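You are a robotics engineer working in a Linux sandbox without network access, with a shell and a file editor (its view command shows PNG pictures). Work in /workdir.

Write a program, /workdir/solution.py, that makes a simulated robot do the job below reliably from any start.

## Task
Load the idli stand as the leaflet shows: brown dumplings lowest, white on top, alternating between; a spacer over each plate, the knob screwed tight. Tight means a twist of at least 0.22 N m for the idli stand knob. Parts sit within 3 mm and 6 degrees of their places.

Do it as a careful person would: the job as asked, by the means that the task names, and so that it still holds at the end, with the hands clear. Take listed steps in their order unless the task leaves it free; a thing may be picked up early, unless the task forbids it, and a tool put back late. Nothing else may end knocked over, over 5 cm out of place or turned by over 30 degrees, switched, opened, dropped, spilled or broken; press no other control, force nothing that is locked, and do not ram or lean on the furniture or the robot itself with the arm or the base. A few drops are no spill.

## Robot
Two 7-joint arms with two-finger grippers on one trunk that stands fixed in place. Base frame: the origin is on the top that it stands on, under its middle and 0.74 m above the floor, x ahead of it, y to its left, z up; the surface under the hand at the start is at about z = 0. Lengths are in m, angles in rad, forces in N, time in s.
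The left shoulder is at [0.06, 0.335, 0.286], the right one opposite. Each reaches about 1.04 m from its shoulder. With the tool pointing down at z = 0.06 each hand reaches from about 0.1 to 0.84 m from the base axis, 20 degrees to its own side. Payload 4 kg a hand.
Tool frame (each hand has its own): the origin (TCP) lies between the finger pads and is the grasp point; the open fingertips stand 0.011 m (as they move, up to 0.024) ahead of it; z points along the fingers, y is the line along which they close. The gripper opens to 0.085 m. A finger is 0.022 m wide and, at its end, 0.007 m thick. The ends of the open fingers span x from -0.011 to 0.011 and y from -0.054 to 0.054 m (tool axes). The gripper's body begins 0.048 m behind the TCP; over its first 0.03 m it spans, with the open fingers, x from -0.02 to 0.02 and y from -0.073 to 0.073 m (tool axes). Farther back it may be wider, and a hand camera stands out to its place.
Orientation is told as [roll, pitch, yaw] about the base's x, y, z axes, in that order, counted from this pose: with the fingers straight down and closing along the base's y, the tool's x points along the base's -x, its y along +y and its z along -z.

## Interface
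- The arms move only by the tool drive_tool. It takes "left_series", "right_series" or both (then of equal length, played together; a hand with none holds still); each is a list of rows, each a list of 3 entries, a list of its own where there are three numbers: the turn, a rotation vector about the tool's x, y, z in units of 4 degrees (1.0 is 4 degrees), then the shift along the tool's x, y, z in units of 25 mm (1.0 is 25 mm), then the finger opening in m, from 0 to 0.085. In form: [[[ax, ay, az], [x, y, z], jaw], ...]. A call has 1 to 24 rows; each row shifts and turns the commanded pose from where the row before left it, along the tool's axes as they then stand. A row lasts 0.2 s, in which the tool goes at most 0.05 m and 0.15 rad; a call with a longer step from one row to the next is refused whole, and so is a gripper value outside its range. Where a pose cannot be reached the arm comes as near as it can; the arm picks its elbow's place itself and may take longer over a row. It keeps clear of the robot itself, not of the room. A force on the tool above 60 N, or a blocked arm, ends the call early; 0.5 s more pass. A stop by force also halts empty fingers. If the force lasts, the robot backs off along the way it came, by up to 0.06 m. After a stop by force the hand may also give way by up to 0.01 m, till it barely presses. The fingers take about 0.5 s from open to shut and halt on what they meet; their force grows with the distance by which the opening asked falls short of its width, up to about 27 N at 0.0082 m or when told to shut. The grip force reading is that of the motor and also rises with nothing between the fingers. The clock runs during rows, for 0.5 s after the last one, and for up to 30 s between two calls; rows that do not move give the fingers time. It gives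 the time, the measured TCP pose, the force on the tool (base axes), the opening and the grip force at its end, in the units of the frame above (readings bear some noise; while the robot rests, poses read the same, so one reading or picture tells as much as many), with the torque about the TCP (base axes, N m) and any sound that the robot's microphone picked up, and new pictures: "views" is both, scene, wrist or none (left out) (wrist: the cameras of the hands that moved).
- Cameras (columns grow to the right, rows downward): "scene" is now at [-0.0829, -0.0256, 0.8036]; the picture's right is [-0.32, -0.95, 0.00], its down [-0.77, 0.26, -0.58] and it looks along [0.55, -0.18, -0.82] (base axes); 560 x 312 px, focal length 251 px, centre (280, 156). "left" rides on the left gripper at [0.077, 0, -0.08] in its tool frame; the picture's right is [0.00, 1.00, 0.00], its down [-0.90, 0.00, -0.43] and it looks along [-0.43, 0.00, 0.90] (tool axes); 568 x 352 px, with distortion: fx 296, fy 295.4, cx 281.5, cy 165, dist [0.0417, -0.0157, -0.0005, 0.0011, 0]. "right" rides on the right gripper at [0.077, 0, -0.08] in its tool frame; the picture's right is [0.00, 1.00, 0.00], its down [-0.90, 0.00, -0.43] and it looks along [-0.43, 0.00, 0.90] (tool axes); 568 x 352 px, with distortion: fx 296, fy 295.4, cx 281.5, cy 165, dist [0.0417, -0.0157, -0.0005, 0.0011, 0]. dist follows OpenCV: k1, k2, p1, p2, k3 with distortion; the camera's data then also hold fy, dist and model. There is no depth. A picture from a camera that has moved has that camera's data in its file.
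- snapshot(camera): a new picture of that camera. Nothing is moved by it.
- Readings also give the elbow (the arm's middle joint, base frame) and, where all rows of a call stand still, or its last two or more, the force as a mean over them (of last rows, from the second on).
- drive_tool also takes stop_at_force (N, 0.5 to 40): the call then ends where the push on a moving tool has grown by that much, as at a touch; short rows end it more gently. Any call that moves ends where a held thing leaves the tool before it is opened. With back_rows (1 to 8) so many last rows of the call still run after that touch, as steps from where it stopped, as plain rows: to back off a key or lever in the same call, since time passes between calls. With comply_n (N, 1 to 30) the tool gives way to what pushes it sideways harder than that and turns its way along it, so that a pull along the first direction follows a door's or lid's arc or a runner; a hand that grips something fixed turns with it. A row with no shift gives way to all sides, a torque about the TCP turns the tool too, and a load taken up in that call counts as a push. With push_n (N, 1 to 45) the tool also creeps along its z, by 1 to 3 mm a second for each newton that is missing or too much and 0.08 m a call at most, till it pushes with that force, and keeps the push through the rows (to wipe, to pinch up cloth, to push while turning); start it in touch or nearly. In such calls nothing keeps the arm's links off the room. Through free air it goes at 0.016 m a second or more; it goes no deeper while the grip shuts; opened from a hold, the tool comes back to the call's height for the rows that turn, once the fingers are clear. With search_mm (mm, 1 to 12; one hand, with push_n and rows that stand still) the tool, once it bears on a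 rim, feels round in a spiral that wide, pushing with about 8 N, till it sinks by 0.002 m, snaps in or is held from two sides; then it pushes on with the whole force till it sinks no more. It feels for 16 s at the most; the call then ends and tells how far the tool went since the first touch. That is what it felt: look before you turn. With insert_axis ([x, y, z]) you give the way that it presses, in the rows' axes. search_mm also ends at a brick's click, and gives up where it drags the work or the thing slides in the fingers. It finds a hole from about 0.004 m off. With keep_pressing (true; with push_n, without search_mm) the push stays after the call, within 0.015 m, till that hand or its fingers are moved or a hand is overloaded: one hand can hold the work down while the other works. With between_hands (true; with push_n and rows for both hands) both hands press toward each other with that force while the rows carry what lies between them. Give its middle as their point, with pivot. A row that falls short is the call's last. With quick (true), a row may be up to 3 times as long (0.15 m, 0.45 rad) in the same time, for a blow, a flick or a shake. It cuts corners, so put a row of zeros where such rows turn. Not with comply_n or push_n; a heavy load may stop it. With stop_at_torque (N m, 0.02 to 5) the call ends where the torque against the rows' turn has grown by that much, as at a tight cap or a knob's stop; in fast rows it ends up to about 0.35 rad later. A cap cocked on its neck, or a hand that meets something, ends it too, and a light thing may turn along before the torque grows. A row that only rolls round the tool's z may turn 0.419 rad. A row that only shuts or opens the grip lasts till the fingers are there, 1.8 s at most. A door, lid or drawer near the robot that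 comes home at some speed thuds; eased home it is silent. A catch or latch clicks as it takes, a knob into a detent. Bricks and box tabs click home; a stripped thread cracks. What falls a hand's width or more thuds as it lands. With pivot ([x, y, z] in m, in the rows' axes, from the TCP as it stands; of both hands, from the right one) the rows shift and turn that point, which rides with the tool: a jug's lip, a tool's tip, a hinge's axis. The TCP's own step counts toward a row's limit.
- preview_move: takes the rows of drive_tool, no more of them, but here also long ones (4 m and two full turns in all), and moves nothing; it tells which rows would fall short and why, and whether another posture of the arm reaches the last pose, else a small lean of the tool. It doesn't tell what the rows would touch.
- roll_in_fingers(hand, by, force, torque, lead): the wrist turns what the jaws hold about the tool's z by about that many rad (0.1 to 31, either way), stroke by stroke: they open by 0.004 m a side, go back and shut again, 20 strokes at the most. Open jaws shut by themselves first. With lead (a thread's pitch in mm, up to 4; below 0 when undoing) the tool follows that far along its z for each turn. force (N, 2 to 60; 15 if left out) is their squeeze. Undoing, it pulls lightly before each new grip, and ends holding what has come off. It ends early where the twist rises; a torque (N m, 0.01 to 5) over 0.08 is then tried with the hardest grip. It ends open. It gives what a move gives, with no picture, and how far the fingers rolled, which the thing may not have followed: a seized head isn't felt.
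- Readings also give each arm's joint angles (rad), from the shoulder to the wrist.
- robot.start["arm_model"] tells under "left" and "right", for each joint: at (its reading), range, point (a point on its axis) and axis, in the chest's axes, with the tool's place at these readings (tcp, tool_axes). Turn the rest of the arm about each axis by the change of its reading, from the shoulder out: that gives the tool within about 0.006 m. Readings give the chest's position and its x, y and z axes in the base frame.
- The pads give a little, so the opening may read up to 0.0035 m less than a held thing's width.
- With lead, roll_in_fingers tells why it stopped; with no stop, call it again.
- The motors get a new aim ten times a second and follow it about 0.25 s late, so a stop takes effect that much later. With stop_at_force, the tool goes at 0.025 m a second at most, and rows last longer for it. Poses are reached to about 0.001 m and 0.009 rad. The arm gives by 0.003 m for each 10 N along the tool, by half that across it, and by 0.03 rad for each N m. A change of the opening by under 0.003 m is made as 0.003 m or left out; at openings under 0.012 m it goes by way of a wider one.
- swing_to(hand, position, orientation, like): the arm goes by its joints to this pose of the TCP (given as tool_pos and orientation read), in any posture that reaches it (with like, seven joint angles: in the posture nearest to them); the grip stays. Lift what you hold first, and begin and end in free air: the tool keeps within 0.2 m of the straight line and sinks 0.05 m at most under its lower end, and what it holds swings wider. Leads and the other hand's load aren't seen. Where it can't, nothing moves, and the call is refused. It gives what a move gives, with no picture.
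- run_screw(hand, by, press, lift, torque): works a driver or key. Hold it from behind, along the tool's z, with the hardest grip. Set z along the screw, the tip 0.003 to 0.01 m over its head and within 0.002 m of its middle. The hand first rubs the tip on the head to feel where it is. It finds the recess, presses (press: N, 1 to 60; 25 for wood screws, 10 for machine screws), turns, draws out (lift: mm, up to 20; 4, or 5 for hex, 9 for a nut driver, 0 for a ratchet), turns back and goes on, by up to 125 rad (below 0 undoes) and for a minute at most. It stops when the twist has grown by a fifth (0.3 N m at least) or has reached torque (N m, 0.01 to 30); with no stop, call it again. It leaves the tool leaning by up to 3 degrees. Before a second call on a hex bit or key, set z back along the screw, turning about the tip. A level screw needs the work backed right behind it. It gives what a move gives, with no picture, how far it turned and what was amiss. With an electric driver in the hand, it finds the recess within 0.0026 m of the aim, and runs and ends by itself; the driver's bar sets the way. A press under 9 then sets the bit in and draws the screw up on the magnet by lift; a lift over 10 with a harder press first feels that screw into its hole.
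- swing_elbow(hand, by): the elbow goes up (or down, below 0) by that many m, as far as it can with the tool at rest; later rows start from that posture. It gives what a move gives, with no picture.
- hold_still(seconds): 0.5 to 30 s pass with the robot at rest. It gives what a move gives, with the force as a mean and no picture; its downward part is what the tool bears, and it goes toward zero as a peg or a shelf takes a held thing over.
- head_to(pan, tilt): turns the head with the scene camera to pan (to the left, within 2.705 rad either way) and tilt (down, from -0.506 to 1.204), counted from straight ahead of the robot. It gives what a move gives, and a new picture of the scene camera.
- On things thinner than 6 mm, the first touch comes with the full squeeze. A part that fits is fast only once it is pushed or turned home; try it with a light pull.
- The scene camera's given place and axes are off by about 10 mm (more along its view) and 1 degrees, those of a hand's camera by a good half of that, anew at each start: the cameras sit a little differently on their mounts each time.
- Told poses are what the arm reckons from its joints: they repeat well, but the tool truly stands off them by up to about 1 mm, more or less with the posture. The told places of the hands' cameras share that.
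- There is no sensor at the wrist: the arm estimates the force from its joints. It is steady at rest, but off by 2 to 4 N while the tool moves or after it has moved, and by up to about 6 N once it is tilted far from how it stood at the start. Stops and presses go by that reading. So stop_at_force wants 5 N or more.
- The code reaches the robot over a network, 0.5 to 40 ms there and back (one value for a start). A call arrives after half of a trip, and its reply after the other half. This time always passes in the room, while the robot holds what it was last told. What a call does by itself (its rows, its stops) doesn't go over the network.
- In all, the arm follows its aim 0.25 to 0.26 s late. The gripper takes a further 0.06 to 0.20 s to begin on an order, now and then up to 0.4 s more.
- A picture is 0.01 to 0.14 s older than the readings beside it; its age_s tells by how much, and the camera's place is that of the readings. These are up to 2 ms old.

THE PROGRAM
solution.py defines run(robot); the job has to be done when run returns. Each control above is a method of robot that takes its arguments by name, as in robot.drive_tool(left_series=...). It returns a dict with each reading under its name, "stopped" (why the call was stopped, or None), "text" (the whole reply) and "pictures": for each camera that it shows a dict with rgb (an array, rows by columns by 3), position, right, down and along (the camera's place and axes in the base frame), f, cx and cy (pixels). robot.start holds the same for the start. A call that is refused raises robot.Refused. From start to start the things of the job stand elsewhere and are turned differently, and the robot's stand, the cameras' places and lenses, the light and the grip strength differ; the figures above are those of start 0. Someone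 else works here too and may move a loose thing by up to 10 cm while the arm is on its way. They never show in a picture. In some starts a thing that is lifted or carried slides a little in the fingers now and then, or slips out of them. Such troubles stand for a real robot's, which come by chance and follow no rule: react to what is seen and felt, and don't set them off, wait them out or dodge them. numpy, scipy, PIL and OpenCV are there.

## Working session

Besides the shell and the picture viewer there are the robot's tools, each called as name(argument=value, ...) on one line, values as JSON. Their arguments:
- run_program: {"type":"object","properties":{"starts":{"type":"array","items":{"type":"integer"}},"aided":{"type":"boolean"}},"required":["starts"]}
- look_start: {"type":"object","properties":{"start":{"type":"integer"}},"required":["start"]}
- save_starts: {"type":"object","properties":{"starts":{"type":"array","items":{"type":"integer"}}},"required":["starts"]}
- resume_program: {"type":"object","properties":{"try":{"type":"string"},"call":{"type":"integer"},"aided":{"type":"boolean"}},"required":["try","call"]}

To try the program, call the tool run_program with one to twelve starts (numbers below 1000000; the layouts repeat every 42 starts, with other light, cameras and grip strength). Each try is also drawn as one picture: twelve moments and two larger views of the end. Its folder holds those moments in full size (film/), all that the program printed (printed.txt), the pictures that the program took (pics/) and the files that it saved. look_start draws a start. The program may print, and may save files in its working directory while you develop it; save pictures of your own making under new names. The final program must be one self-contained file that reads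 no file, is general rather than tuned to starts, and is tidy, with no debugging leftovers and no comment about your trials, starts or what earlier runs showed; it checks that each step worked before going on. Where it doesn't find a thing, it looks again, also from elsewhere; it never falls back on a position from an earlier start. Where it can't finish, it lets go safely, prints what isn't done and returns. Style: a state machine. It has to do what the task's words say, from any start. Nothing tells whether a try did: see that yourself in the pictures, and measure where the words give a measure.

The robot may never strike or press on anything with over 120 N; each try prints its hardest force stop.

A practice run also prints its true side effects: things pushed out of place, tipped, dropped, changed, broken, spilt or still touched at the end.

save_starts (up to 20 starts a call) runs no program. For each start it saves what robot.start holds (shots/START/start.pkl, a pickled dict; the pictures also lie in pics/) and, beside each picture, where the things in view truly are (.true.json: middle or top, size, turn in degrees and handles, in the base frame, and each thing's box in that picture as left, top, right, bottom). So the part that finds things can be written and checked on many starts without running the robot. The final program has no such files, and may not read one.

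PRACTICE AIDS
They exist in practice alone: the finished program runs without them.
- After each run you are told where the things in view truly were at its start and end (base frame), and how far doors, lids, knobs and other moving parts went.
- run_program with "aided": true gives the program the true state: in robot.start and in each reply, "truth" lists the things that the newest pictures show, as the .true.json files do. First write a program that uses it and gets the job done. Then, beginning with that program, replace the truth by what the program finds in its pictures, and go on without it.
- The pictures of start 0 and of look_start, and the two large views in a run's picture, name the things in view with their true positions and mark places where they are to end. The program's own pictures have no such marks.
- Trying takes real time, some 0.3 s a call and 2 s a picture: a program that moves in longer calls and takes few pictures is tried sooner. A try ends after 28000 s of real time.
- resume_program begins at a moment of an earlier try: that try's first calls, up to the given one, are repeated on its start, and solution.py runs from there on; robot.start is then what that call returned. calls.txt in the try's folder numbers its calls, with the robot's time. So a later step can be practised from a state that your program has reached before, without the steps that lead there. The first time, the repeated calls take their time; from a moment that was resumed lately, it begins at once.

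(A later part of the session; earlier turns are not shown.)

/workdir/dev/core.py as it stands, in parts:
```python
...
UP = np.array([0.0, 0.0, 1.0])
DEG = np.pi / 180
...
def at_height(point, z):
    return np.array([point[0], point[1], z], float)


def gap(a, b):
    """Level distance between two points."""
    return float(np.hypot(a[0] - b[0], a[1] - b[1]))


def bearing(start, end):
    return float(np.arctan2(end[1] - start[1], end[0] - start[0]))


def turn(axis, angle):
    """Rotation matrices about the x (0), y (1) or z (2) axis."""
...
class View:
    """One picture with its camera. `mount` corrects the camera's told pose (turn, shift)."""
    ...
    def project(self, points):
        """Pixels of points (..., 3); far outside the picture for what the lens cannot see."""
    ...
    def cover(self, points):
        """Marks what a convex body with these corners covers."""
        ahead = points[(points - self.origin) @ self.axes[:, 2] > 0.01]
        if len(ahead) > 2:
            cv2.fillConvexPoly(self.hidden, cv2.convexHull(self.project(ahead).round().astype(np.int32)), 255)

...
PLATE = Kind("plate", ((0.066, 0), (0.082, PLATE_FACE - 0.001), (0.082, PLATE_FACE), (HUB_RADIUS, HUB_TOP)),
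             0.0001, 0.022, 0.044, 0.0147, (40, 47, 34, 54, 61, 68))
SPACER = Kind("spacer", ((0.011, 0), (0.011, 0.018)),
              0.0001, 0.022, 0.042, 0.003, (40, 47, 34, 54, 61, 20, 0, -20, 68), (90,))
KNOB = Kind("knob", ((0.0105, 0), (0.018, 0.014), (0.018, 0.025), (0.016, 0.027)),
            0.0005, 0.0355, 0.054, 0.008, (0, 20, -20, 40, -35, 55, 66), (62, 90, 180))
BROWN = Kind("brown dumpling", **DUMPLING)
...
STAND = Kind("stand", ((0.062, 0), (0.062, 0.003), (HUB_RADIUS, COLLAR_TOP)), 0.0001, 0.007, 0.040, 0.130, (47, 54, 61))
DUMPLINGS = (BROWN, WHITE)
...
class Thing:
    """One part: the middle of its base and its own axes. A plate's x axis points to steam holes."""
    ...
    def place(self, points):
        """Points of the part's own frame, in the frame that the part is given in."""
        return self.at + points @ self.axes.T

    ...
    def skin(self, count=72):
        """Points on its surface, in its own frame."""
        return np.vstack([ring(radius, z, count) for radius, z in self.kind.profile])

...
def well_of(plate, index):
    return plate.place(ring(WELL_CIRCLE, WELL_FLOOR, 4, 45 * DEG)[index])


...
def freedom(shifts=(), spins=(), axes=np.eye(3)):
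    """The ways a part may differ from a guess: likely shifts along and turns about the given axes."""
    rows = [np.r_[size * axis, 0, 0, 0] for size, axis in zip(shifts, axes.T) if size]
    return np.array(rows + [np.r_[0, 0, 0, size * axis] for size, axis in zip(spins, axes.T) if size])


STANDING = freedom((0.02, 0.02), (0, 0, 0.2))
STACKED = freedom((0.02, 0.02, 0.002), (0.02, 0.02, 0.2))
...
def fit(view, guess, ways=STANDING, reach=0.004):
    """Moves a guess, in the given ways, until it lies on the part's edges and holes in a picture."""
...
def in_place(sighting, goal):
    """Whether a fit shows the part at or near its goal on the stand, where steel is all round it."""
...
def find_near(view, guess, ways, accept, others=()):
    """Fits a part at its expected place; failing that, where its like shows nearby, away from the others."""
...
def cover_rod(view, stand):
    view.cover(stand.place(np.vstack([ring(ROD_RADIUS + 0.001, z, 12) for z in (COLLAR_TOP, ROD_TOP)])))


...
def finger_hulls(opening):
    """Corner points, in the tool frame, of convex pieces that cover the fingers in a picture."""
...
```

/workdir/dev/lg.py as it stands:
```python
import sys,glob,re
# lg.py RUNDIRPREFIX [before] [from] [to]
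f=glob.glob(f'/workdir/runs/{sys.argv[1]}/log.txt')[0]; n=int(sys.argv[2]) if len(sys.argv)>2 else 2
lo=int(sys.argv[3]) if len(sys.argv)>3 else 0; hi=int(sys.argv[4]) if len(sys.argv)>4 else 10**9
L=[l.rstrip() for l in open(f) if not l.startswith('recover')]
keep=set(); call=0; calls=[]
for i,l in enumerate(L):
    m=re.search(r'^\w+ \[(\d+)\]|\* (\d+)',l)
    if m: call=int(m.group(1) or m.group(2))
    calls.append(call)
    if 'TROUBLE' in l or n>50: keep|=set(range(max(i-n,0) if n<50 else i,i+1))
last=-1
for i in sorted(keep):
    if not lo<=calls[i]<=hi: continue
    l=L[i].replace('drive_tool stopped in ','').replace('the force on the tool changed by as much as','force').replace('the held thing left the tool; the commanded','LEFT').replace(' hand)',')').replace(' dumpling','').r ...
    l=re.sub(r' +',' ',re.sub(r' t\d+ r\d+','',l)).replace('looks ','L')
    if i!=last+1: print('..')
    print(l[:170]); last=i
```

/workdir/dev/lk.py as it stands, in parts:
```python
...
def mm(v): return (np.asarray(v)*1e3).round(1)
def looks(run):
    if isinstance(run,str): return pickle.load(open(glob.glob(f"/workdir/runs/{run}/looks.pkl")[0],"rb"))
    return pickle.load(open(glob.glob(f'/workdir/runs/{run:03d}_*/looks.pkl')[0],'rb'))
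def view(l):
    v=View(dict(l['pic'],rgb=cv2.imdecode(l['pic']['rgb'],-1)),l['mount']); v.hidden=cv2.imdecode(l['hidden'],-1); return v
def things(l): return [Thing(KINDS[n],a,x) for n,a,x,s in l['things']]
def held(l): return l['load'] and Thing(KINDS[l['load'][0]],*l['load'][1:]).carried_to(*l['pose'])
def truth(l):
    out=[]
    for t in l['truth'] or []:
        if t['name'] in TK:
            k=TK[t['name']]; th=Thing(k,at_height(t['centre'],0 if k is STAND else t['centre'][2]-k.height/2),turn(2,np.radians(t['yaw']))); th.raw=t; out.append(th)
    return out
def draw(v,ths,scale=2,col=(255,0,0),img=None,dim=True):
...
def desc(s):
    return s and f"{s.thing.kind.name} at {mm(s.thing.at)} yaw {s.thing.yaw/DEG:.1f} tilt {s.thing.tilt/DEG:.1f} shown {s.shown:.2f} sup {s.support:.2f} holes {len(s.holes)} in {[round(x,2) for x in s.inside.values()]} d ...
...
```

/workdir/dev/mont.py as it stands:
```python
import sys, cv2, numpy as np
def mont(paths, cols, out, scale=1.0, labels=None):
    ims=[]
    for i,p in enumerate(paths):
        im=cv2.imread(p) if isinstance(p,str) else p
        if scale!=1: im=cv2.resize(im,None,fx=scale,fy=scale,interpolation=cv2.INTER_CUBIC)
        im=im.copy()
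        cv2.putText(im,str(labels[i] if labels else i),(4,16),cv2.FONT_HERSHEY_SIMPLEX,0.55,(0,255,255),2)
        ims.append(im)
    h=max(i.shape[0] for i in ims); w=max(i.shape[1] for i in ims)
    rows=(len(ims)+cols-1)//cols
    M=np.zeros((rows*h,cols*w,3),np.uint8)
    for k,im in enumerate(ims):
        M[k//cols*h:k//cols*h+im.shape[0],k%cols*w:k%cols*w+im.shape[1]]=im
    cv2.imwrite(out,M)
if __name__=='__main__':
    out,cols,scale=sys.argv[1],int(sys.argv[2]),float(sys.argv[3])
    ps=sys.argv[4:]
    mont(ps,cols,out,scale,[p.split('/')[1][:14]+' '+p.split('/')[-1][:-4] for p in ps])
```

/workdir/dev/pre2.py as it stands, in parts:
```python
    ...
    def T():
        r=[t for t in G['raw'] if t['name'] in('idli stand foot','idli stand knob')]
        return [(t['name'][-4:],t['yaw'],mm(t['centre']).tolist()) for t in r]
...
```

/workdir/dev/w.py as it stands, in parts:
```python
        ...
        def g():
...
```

```bash
cd /workdir/dev; cat > t1.py <<'E'
from lk import *
ls=looks('061_start93')
ims=[]
for i in (27,28,29):
    l=ls[i]; v=view(l); h=held(l)
    vv=View(v.picture,l['mount'])
    for piece in finger_hulls(l['width']): vv.cover(l['pose'][0]+piece@l['pose'][1].T)
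    along=turn(2,bearing((0,0),l['pose'][1][:,1]))
    ways=freedom((0.0005,0.002,0),(),along)
    for r in (0.003,0.008): print(i,r,desc(fit(vv,h,ways,r)))
    im=draw(vv,[h],3); c=(vv.project(h.middle)*3).astype(int); ims.append(im[c[1]-200:c[1]+200,c[0]-250:c[0]+250])
cv2.imwrite('m1.png',np.hstack(ims)[...,::-1])
E
./py t1.py
```

```text
27 0.003 None
27 0.008 spacer at [334.  128.8 187.3] yaw -14.6 tilt 0.3 shown 0.65 sup 0.42 holes 0 in [4.23, 1.74, 0.35, 1.04] dl -0.87 dw 1.46
28 0.003 spacer at [332.9 129.3 207.3] yaw -14.7 tilt 0.3 shown 0.62 sup 0.67 holes 0 in [4.12, 1.76, 0.35, 1.06] dl -0.91 dw 1.47
28 0.008 None
29 0.003 spacer at [333.7 129.7 187.8] yaw -14.7 tilt 0.3 shown 0.62 sup 0.53 holes 0 in [4.16, 1.75, 0.35, 1.05] dl -0.86 dw 1.48
29 0.008 spacer at [334.3 128.6 187.8] yaw -14.7 tilt 0.3 shown 0.62 sup 0.47 holes 0 in [4.15, 1.76, 0.35, 1.05] dl -0.86 dw 1.48
```

View /workdir/dev/m1.png

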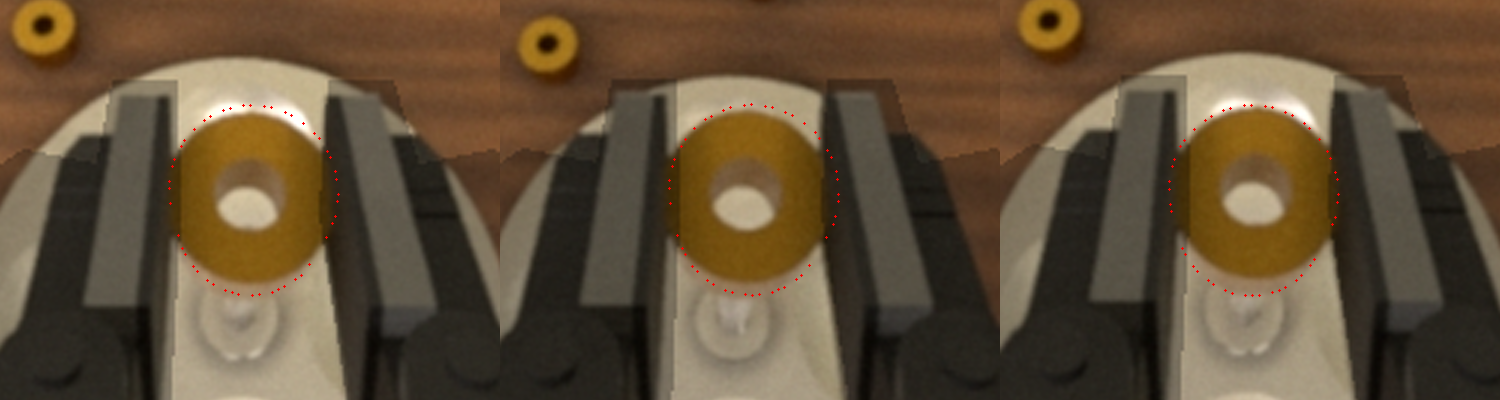

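```bash
cd /workdir/dev; cat > t1.py <<'E'
from lk import *
import os
for d in sorted(glob.glob('/workdir/runs/061*')):
    ls=looks(os.path.basename(d))
    for i,l in enumerate(ls):
        if l['state']!='carry' or not l['load'] or l['load'][0]!='spacer': continue
        v=view(l); h=held(l); T=[t for t in truth(l) if t.kind is SPACER and np.linalg.norm(t.at-h.at)<0.01]
        if not T or h.at[2]<0.15: continue
        vv=View(v.picture,l['mount'])
        for piece in finger_hulls(l['width']): vv.cover(l['pose'][0]+piece@l['pose'][1].T)
        along=turn(2,bearing((0,0),l['pose'][1][:,1]))
        ways=freedom((0.0005,0.002,0),(),along)
        sight=h.middle-vv.origin; sight/=np.linalg.norm(sight)
        a=fit(vv,h,ways,0.003); b=fit(vv,h,np.vstack([ways,np.r_[0.004*sight,0,0,0]]),0.003)
        s=''
        if a: s+=f"A sup {a.support:.2f} err {mm((a.thing.at-T[0].at)@along)[:2]}"
        if b:
            dep=(b.thing.at[2]-h.at[2])/sight[2]; at=b.thing.at-dep*sight
            s+=f" | B sup {b.support:.2f} depth {dep*1e3:.1f} err {mm((at-T[0].at)@along)[:2]}"
        print(d[-2:],i,l['side'][0],'lean %.0f'%(np.arccos(-l['pose'][1][2,2])/DEG),'prior',mm((h.at-T[0].at)@along),s,'mz %.1f'%(l['mount'][5]*1e3))
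E
./py t1.py
```

```text
84 42 r lean 47 prior [-0.   0.1  0.4] A sup 1.00 err [-0.3  0.1] | B sup 1.00 depth 0.6 err [-0.3  0.1] mz 4.6
84 193 r lean 40 prior [ 0.5 -0.5  0.1] A sup 1.00 err [ 0.3 -0.5] | B sup 1.00 depth 0.8 err [ 0.3 -0.5] mz 4.6
85 22 l lean 47 prior [-0.2 -0.3  0.4] A sup 0.85 err [-0.   0.1] | B sup 0.97 depth 3.1 err [-0.   0.2] mz -8.1
85 58 r lean 40 prior [-0.5  0.6 -0.4] A sup 1.00 err [0.3 0.4] | B sup 1.00 depth 0.6 err [0.3 0.4] mz -8.6
85 86 l lean 40 prior [ 0.  -0.2 -0.1] A sup 1.00 err [ 0.4 -0.4] | B sup 1.00 depth 0.3 err [ 0.4 -0.4] mz -8.1
86 19 l lean 40 prior [ 0.4 -0.6  0.2] A sup 1.00 err [-0.3 -0.4] | B sup 1.00 depth 0.9 err [-0.3 -0.4] mz -5.0
86 43 l lean 40 prior [-0.  -0.3  0.5] A sup 1.00 err [-0.8 -0.5] | B sup 1.00 depth 1.0 err [-0.8 -0.5] mz -5.0
86 72 l lean 40 prior [0.2 0.7 0.3] A sup 1.00 err [0.5 0.5] | B sup 1.00 depth 1.0 err [0.5 0.5] mz -5.0
87 20 l lean 40 prior [0.  0.5 0.6] A sup 1.00 err [ 0.7 -0.1] | B sup 1.00 depth 0.1 err [ 0.7 -0.1] mz 8.4
87 52 r lean 40 prior [ 0.1  0.4 -0.2] A sup 1.00 err [ 1. -0.] | B sup 1.00 depth 1.2 err [ 1. -0.] mz 0.2
87 76 r lean 40 prior [-0.2 -0.9  0.2] A sup 1.00 err [0.9 0. ] | B sup 1.00 depth 1.4 err [0.9 0. ] mz 0.2
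89 24 r lean 40 prior [ 0.4 -0.5 -0.2] A sup 1.00 err [ 0.6 -0.1] | B sup 1.00 depth 0.0 err [ 0.6 -0.1] mz 5.9
89 48 r lean 47 prior [ 0.2 -0.   0.2] A sup 0.96 err [0.4 0.2] | B sup 0.97 depth 3.3 err [0.4 0.2] mz 5.9
89 76 r lean 40 prior [ 0.1 -0.1  0.3] A sup 1.00 err [-0.   0.4] | B sup 1.00 depth 0.2 err [-0.   0.4] mz 5.9
90 28 r lean 40 prior [ 0.  -0.2  0.2] A sup 1.00 err [-0.9 -0.5] | B sup 1.00 depth 0.2 err [-0.9 -0.5] mz -3.8
90 52 r lean 40 prior [ 0.3  1.2 -0.5] A sup 1.00 err [-0.6  0.6] | B sup 1.00 depth -0.1 err [-0.6  0.5] mz -3.8
90 84 r lean 40 prior [ 0.1  0.6 -0.4] A sup 1.00 err [-0.7  0.7] | B sup 1.00 depth 0.3 err [-0.7  0.7] mz -3.8
91 32 r lean 40 prior [-0.  -0.8  0.1] A sup 1.00 err [-0.7 -0.9] | B sup 1.00 depth 0.2 err [-0.7 -0.9] mz -8.7
91 56 r lean 40 prior [ 0.2 -0.1  0.2] A sup 1.00 err [-0.2 -0.9] | B sup 1.00 depth 0.3 err [-0.2 -0.9] mz -8.7
91 92 r lean 40 prior [ 0.1 -0.2 -0.4] A sup 1.00 err [-0.1 -0.7] | B sup 1.00 depth 0.3 err [-0.1 -0.7] mz -8.7
92 20 l lean 40 prior [-0.7 -0.2 -0.1] A sup 1.00 err [-0.1  0.3] | B sup 1.00 depth 0.4 err [-0.1  0.3] mz 6.4
92 57 r lean 34 prior [ 0.3 -0.9  0.3] A sup 1.00 err [-0.  -0.9] | B sup 1.00 depth 0.8 err [-0.  -0.9] mz 3.2
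92 81 r lean 47 prior [ 0.1  1.6 -0.3] A sup 0.89 err [-0.5  0.5] | B sup 0.93 depth 5.9 err [-0.5  0.5] mz 3.2
93 27 r lean 54 prior [-0.1  1.5  0.3]  | B sup 0.82 depth 12.1 err [-0.4  1.8] mz 2.1
93 29 r lean 54 prior [-0.7  1.  -0.2] A sup 0.53 err [-0.7  1.6] | B sup 0.88 depth 12.0 err [-0.2  2.1] mz 2.1
93 36 r lean 40 prior [0.  0.7 0.1] A sup 1.00 err [0.6 0.4] | B sup 1.00 depth 1.9 err [0.6 0.4] mz 2.1
93 60 r lean 40 prior [0.6 0.9 0.3] A sup 1.00 err [0.9 0.2] | B sup 1.00 depth 1.2 err [0.9 0.2] mz 2.1
93 84 r lean 40 prior [ 0.4 -0.7  0.4] A sup 1.00 err [ 1.2 -0.2] | B sup 1.00 depth 1.6 err [ 1.2 -0.2] mz 2.1
94 20 r lean 40 prior [ 0.2 -0.2 -0.5] A sup 1.00 err [-0.7 -0.2] | B sup 1.00 depth 1.1 err [-0.7 -0.2] mz 7.6
95 22 l lean 40 prior [ 0.2  0.6 -0. ] A sup 1.00 err [0.5 0.5] | B sup 1.00 depth 2.0 err [0.5 0.5] mz -4.2
95 54 l lean 40 prior [-0.9 -0.1 -0.1] A sup 1.00 err [-0.3  0.1] | B sup 1.00 depth 1.7 err [-0.3  0.1] mz -4.2
95 91 r lean 47 prior [ 0.8 -0.3  0.1] A sup 0.97 err [0.2 0.2] | B sup 0.97 depth 4.9 err [0.2 0.2] mz 3.1
```

```bash
cd /workdir/dev; cat > t1.py <<'E'
from lk import *
import os, dataclasses
TOP=dataclasses.replace(SPACER,profile=((0.011,0.0179),(0.011,0.018)))
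R={}
for d in sorted(glob.glob('/workdir/runs/061*')+glob.glob('/workdir/runs/055*')+glob.glob('/workdir/runs/047*')+glob.glob('/workdir/runs/043*')):
    ls=looks(os.path.basename(d))
    for i,l in enumerate(ls):
        if l['state']!='carry' or not l['load'] or l['load'][0]!='spacer': continue
        v=view(l); h=held(l); T=[t for t in truth(l) if t.kind is SPACER and np.linalg.norm(t.at-h.at)<0.004]
        if not T or h.at[2]<0.15: continue
        vv=View(v.picture,l['mount'])
        for piece in finger_hulls(l['width']): vv.cover(l['pose'][0]+piece@l['pose'][1].T)
        along=turn(2,bearing((0,0),l['pose'][1][:,1]))
        ways=freedom((0.0005,0.002,0),(),along)
        a=fit(vv,h,ways,0.003); b=fit(vv,Thing(TOP,h.at,h.axes),ways,0.003)
        lean=round(np.arccos(-l['pose'][1][2,2])/DEG)
        sgn=np.sign(along[:,1]@l['pose'][1][:,0])
        f=lambda s:(s.support,sgn*((s.thing.at-T[0].at)@along)[1]*1e3) if s else (0,np.nan)
        R.setdefault(lean,[]).append((*f(a),*f(b),sgn*((h.at-T[0].at)@along)[1]*1e3))
for k,r in sorted(R.items()):
    r=np.array(r); print(k,len(r),'mean',np.nanmean(r,0).round(2).tolist(),'sd',np.nanstd(r,0).round(2).tolist(),'minsup',r[:,[0,2]].min(0).round(2).tolist())
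E
./py t1.py
```

```text
34 6 mean [1.0, -0.3, 1.0, -0.21, -0.25] sd [0.0, 0.65, 0.0, 0.62, 0.57] minsup [1.0, 1.0]
39 1 mean [1.0, -3.13, 1.0, -2.99, -2.92] sd [0.0, 0.0, 0.0, 0.0, 0.0] minsup [1.0, 1.0]
40 85 mean [1.0, 0.1, 1.0, 0.1, 0.07] sd [0.01, 0.68, 0.01, 0.67, 0.76] minsup [0.93, 0.93]
47 14 mean [0.95, 0.36, 1.0, 0.07, 0.27] sd [0.05, 0.83, 0.0, 0.86, 0.85] minsup [0.85, 1.0]
54 6 mean [0.71, -0.17, 1.0, -0.14, 0.31] sd [0.35, 1.11, 0.0, 0.88, 0.85] minsup [0.0, 1.0]
```

```bash
cd /workdir/dev; ./py lg.py 061_start84 99 40 445 | grep -v "^ hold\|^\.\.\|part err\|force \[" | cut -c1-165
```

```text
carry [48] L15-16 top err [ 0.8 -0.4 0. ] 
thread [53] L17-16 plate/spacer [540.3 -59.9 227.1]
check [64] L17-17 goal-truth [ 0.4 -0. -0. ] yaw0.1 top [ 0.4 -0. -0. ] yaw0.1 
choose [65] L18-17 #1 spacer right lean 40/40 cost 1.8 from [413.2 102.4 0. ] to [545.4 -68. 48. ] -> PICK
 * 72 row 4 (right): LEFT [405.9 107.9 84.3] F [0.6, 0.5, -0.9] Tz 0.01 w 0.0 25.4
pick [65] L18-18 TROUBLE the spacer slipped []
 load 19 False before [-5.7 -5.6 92.1] after [-5.7 -5.6 92.1] w 0.0 24.9
choose [75] L20-19 #1 spacer right lean 40/40 cost 1.8 from [411.7 103.7 0. ] to [545.4 -68. 48. ] -> SEARCH
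search [75] L20-20 lacking [0, 0, 0, 0, 0]
choose [77] L21-20 #1 spacer right lean 40/40 cost 1.8 from [411.7 103.7 0. ] to [545.4 -68. 48. ] -> INSPECT
inspect [77] L21-23 spacer [416.6 109.3 9. ] [-0.4 0.3 0. ] 
choose [84] L24-23 #1 spacer right lean 40/40 cost 1.8 from [416.6 109.3 0. ] to [545.4 -68. 48. ] -> PICK
 swing off 93 [-106.6 85.4 -63.8] [0.91, 0.71, 0.12, 1.35, 0.71, 1.03, -2.04] [1.136, 0.82, 0.084, 1.353, 0.717, 1.124, -2.107]
 * 93 swing_to stopped (right): LEFT pose is n ['heard: thud'] [491.8 72.1 157. ] F [7.2, -4.6, 2.3] Tz 0.1 w 0.0 27.2
carry [92] L25-24 TROUBLE the right arm's swing was stopped (stopped (right): LEFT pose is now the measured one) []
 load 25 False before [ 32.9 -20.2 134.3] tilt4/0 after [ 32.9 -20.2 134.3] tilt4/0 w 0.0 27.3
choose [96] L26-25 #1 spacer right lean 40/40 cost 1.8 from [416.3 109.2 0. ] to [545.4 -68. 48. ] -> SEARCH
search [96] L26-26 lacking [0, 0, 0, 0, 0]
choose [98] L27-26 #1 spacer right lean 40/40 cost 1.8 from [416.3 109.2 0. ] to [545.4 -68. 48. ] -> INSPECT
inspect [98] L27-29 spacer [456.8 97.5 9. ] [-0.2 0.5 0. ] 
choose [105] L30-29 #1 spacer right lean 54/54 cost 2.7 from [456.8 97.5 0. ] to [545.4 -68. 48. ] -> PICK
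 * 112 row 6 (right): LEFT [446.2 101.4 115.6] F [0.8, -0.4, 0.0] Tz 0.2 w 0.0 25.2
pick [105] L30-30 TROUBLE the spacer slipped [('spacer', [489.0, 154.0, 1.0], 90)]
 load 31 False before [-30.4 -57. 99.2] tilt0/90 after [-30.4 -57. 99.2] tilt0/90 w 0.0 24.8
choose [115] L32-31 #1 spacer right lean 54/54 cost 2.7 from [458.3 97.1 0. ] to [545.4 -68. 48. ] -> SEARCH
search [115] L32-32 lacking [0, 0, 0, 0, 0]
choose [117] L33-32 #1 spacer right lean 54/54 cost 2.7 from [458.3 97.1 0. ] to [545.4 -68. 48. ] -> INSPECT
inspect [117] L33-35 spacer [487.8 154.6 11. ] [-1.2 0.6 1. ] tilt90/90
choose [124] L36-35 #1 spacer right lean -18/66 cost 3.5 from [490.2 163.3 11. ] to [637.8 229.6 0. ] -> PICK
carry [133] L37-36 top err [ 0.2 0.3 -0. ] yaw0.3 
choose [140] L38-37 #1 spacer right lean -18/66 cost 3.5 from [492.2 161.9 11. ] to [637.8 229.6 0. ] -> INSPECT
inspect [140] L38-40 spacer [636.2 230.2 9. ] [-1.8 0.2 0. ] 
choose [147] L41-40 #1 spacer right lean 47/47 cost 2.2 from [566.6 204.3 -0. ] to [545.2 -67.7 48. ] -> PICK
 load 42 True before [ 0.1 -0.1 0.4] tilt1/1 after [0.3 0.1 0.4] tilt1/1 w 0.0221 34.3
carry [156] L42-42 top err [ 0.2 0.3 -0. ] yaw0.3 
thread [159] L43-42 plate/spacer [538.3 -59.4 214.9]
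check [173] L43-43 goal-truth [0.4 0.3 0. ] top [ 0.4 0.3 -0. ] yaw0.1 
choose [174] L44-43 #2 brown right lean 0/0 cost 3.4 from [376.8 -32.8 4. ] to [576.1 -33.5 24. ] -> PICK
 load 45 True before [ 0.1 0.3 -0.2] after [-0.3 1.4 -0.4] w 0.0336 1.0
carry [185] L45-45 top err [-1.6 0.7 -0. ] yaw0.1 
 seen off [ 0. -0.5] 0.5 sup 1.00 shown 1.00 pleats 0.44
check [196] L47-47 goal-truth [-0.6 0.5 -0.5] top [-1.3 0.3 -0. ] yaw0.0 INWELL 0.8
choose [197] L48-47 #3 brown right lean 0/0 cost 3.0 from [ 384. -167.2 4. ] to [509.5 -36.9 24. ] -> PICK
 load 49 True before [0.1 0.1 0.4] after [ 0.2 0.7 -0.5] w 0.0336 1.3
carry [207] L49-49 top err [-0.5 -0.1 -0. ] yaw0.1 
 seen off [0.1 0.5] 0.5 sup 1.00 shown 1.00 pleats 0.54
check [215] L51-51 goal-truth [-1. -0.2 -0.5] top [-0.8 0. -0. ] yaw0.0 INWELL 0.3
choose [216] L52-51 #4 brown right lean 10/10 cost 3.0 from [ 313.7 -104.8 4. ] to [ 513.5 -102.2 24. ] -> PICK
 swing off 228 [-145.1 8.9 -76.8] [0.36, 0.49, -0.0, 1.5, -0.18, 1.1, 1.29] [0.517, 0.417, 0.0, 1.916, -0.218, 0.862, 1.965]
 * 228 swing_to stopped (right): LEFT pose is n [368.4 -94.2 148.1] F [-0.3, 0.3, -0.2] Tz -0.02 w 0.0339 0.1
carry [227] L53-52 TROUBLE the right arm's swing was stopped (stopped (right): LEFT pose is now the measured one) [('brown', [289.0, -71.0, 0.5], 136)]
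 load 53 False before [ 77.1 -22.5 126. ] tilt0/135 after [ 77.1 -22.5 126. ] tilt0/135 w 0.0339 0.0
choose [236] L54-53 #4 brown right lean 10/10 cost 3.0 from [ 311.7 -105.3 4. ] to [ 513.5 -102.2 24. ] -> SEARCH
search [236] L54-54 lacking [0, 0, 0, 0, 0]
choose [238] L55-54 #4 brown right lean 10/10 cost 3.0 from [ 311.7 -105.3 4. ] to [ 513.5 -102.2 24. ] -> INSPECT
inspect [238] L55-57 brown [288.8 -67.7 21. ] [-1.2 3.3 8.5] tilt135/135
choose [246] L58-57 #4 brown left lean -30/66 cost 8.3 from [286.6 -59.5 29.5] to [363.8 182.3 0. ] -> CALIBRATE
 mount [-0.49, -0.07, -0.07] [ 4.5 3.2 -8.1] scatter 0.58 [12, 12, 12, 11, 12, 11, 12]
calibrate [246] L58-65
choose [271] L66-65 #4 brown left lean -30/66 cost 8.2 from [286.6 -59.5 29.5] to [363.8 182.3 0. ] -> PICK
carry [282] L67-66 top err [-0.8 0. -0. ] yaw0.0 
 * 288 row 7 (left): LEFT p [360.9 167.8 31.7] F [-1.3, -0.3, 1.8] Tz 0.07 w 0.0336 1.3
set_down [286] L67-66 TROUBLE the brown slipped [('brown', [365.0, 192.0, 15.5], 72)]
 load 67 True before [ 1.3 -17.2 1.1] tilt46/72 after [ 2.8 -9.8 -0. ] tilt46/72 w 0.0333 0.8
carry [290] L68-67 top err [-0.8 0. -0. ] yaw0.0 
 * 295 row 7 (left): force w [359.2 160.3 34.9] F [1.1, 0.7, -0.4] Tz 0.39 w 0.0333 1.2
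choose [299] L69-68 #4 brown left lean -30/66 cost 8.2 from [286.3 -59.8 29.5] to [363.8 182.3 0. ] -> INSPECT
inspect [299] L69-71 dismissed brown [363.8 182.3 12. ] [ 4.8 -33.7 3.5] tilt0/135
choose [306] L72-71 #4 brown left lean -30/66 cost 8.2 from [286.3 -59.8 29.5] to [363.8 182.3 0. ] -> INSPECT
inspect [306] L72-74 brown [355.9 215.9 17. ] [-3.1 -0.1 8.5] tilt135/135
choose [315] L75-74 #4 brown left lean -42/66 cost 6.4 from [347.8 218.1 25.5] to [430.9 140.9 0. ] -> PICK
 * 327 row 7 (left): LEFT p [362.9 205.9 30.3] F [0.7, 1.1, 1.9] Tz 0.09 w 0.0344 0.1
 * 347 swing_to ['heard: thud'] [439.6 154.7 111. ] F [1.0, 0.1, 0.9] Tz -0.02 w 0.032 0.1
carry [343] L76-75 top err [-0.8 0. -0. ] yaw0.0 
 * 348 row 1 (left): LEFT p [438.9 154.7 97.2] F [0.8, 0.5, 0.5] Tz 0.1 w 0.032 0.2
set_down [347] L76-75 TROUBLE the brown slipped []
 load 76 True before [ 12.9 -7.7 103.8] tilt36/1 after [ 13. -8.1 103.4] tilt36/1 w 0.032 0.1
carry [350] L77-76 TROUBLE the brown slipped []
 load 77 False before [ 12.9 -8. 112.9] tilt36/1 after [ 12.9 -8.1 113. ] tilt36/1 w 0.032 0.1
choose [368] L78-77 #4 brown left lean -42/66 cost 6.4 from [347.8 217.8 25.5] to [430.9 140.9 0. ] -> SEARCH
search [368] L78-78 lacking [0, 0, 0, -1, 0]
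choose [370] L79-78 #4 brown left lean -42/66 cost 6.4 from [347.8 217.8 25.5] to [430.9 140.9 0. ] -> INSPECT
inspect [370] L79-81 brown [415.5 147. 12. ] [-1.5 -8. 0.5] tilt0/1
choose [377] L82-81 #4 brown left lean -42/66 cost 6.4 from [347.8 217.8 25.5] to [430.9 140.9 0. ] -> INSPECT
inspect [377] L82-84 dismissed brown [635.8 201.8 12. ] [218.8 46.8 0.5] tilt0/1
choose [385] L85-84 #4 brown right lean 0/0 cost 2.8 from [415.5 147. 0. ] to [ 513.5 -102.2 24. ] -> PICK
 load 86 True before [-1.1 -0.6 0.3] tilt0/1 after [-1.3 0.4 -0.9] tilt0/1 w 0.0328 1.3
carry [401] L86-86 top err [-1.1 0.4 -0. ] yaw0.1 
 seen off [0.1 0.2] 0.2 sup 1.00 shown 1.00 pleats 0.45
check [413] L88-88 goal-truth [-0.6 0.2 0.5] tilt0/1 top [-0.8 0.4 -0. ] yaw0.1 INWELL 0.3
choose [414] L89-88 #5 brown right lean 0/0 cost 2.8 from [415.3 154.9 0. ] to [ 513.5 -102.2 24. ] -> INSPECT
inspect [414] L89-91 white [ 394.5 -105.2 16. ] [-0.5 -0.2 -0.5] 
choose [422] L92-91 #5 brown right lean 10/10 cost 3.6 from [ 245.5 -106. 4. ] to [578.4 -98.3 24. ] -> PICK
 load 93 True before [ 0.2 0.5 -0.2] after [-0.9 0.4 0.1] w 0.0339 0.5
carry [434] L93-93 top err [-1.7 0.1 -0. ] yaw0.1 
 seen off [-0.1 -1.9] 2.0 sup 1.00 shown 1.00 pleats 0.47
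check [443] L95-95 TROUBLE brown of tier 1 has to be set right []
```

```bash
cd /workdir/dev; cat > t2.py <<'E'
from lk import *
import os
R=[]
for d in sorted(glob.glob('/workdir/runs/061*')+glob.glob('/workdir/runs/055*')):
    ls=looks(os.path.basename(d))
    for i,l in enumerate(ls):
        if l['state']!='check' or l['done'] not in (5,11,17,18): continue
        v=view(l); th=things(l); stk=[t for t,q in zip(th,l['things']) if q[3]]
        top=[t for t in stk if t.kind is PLATE][-1]; stand=[t for t in th if t.kind is STAND][0]
        s=find_near(v,top,STACKED,lambda s:in_place(s,top))
        if not s: continue
        P=Thing(PLATE,at_height(s.thing.at,top.at[2]),turn(2,s.thing.yaw if s.holes else top.yaw)); stand.at=at_height(P.at,0)
        cover_rod(v,stand)
        for k in [t for t in stk if t.kind is SPACER][-1:]+([Thing(KNOB,at_height(P.at,0.155))] if l['done']==18 else []): v.cover(Thing(k.kind,at_height(P.at,k.at[2])).place(1.05*k.skin(24)))
        T=truth(l); TP=[t for t in T if t.kind is PLATE and abs(t.at[2]-top.at[2])<0.004]
        for t in stk:
            if t.kind not in DUMPLINGS or t.at[2]<top.at[2]: continue
            w=min((well_of(P,j) for j in range(4)),key=lambda w:gap(w,t.at)); g=Thing(t.kind,w)
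            f=fit(v,g,STANDING,0.006); ok=in_place(f,g)
            D=[x for x in T if x.kind is t.kind and np.linalg.norm(x.at-w)<0.012]
            tr=min(gap(D[0].at,well_of(TP[0],j)) for j in range(4))*1e3 if D and TP else np.nan
            sight=w+0.012*UP-v.origin; slant=np.arccos(-sight[2]/np.linalg.norm(sight))/DEG
            R.append((t.kind is BROWN,l['done']==18,ok,f.shown if f else 0,f.support if f else 0,gap(f.thing.at,w)*1e3 if f else np.nan,tr,slant))
            if ok and f.shown>0.7 and R[-1][5]>2.4: print(d[-11:],i,np.round(R[-1],2).tolist())
R=np.array(R,float); np.save('t2.npy',R)
for b in (0,1):
  for k in (0,1):
    r=R[(R[:,0]==b)&(R[:,1]==k)]
    if len(r): g=r[(r[:,2]>0)&(r[:,3]>0.7)]; print('brown',b,'knob',k,len(r),'usable',len(g),'shown>0.7 but not ok',((r[:,2]==0)&(r[:,3]>0.7)).sum(),'>2.6',(g[:,5]>2.6).sum(),'pct',np.percentile(g[:,5],[50,90,99]),'diff sd',np.nanstd(g[:,5]-g[:,6]).round(2))
E
time ./py t2.py
```

```text
055_start58 105 [0.0, 0.0, 1.0, 0.71, 0.79, 2.52, nan, 37.19]
061_start84 156 [1.0, 0.0, 1.0, 1.0, 0.96, 2.61, nan, 32.2]
061_start84 157 [1.0, 0.0, 1.0, 1.0, 1.0, 2.89, nan, 19.59]
061_start84 158 [1.0, 0.0, 1.0, 1.0, 1.0, 2.8, nan, 15.8]
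061_start84 159 [1.0, 0.0, 1.0, 1.0, 1.0, 2.97, nan, 10.92]
061_start84 167 [1.0, 0.0, 1.0, 0.85, 1.0, 2.65, nan, 22.02]
061_start84 168 [1.0, 0.0, 1.0, 1.0, 1.0, 2.86, nan, 18.69]
061_start84 169 [1.0, 0.0, 1.0, 1.0, 1.0, 3.05, nan, 18.09]
061_start84 170 [1.0, 0.0, 1.0, 1.0, 1.0, 2.66, nan, 10.97]
061_start84 186 [1.0, 0.0, 1.0, 1.0, 0.94, 3.56, nan, 31.56]
061_start91 113 [0.0, 1.0, 1.0, 1.0, 1.0, 3.45, 3.57, 23.45]
061_start91 113 [0.0, 1.0, 1.0, 1.0, 1.0, 10.67, 7.61, 24.14]
061_start91 113 [0.0, 1.0, 1.0, 0.94, 1.0, 3.03, nan, 9.97]
061_start93 108 [0.0, 1.0, 1.0, 1.0, 1.0, 2.8, nan, 16.66]
061_start93 108 [0.0, 1.0, 1.0, 0.71, 1.0, 3.17, 2.24, 30.28]
061_start95 108 [0.0, 0.0, 1.0, 1.0, 0.75, 2.49, nan, 42.46]
061_start95 108 [0.0, 0.0, 1.0, 0.73, 0.69, 5.31, nan, 48.1]
brown 0 knob 0 110 usable 88 shown>0.7 but not ok 2 >2.6 1 pct [0.9 1.8 2.9] diff sd 0.57
brown 0 knob 1 84 usable 64 shown>0.7 but not ok 0 >2.6 5 pct [1.  1.9 6.1] diff sd 0.75
brown 1 knob 0 145 usable 140 shown>0.7 but not ok 0 >2.6 9 pct [0.8 1.7 3. ] diff sd 0.48
real	0m22.727s
user	0m22.007s
sys	0m0.568s
```

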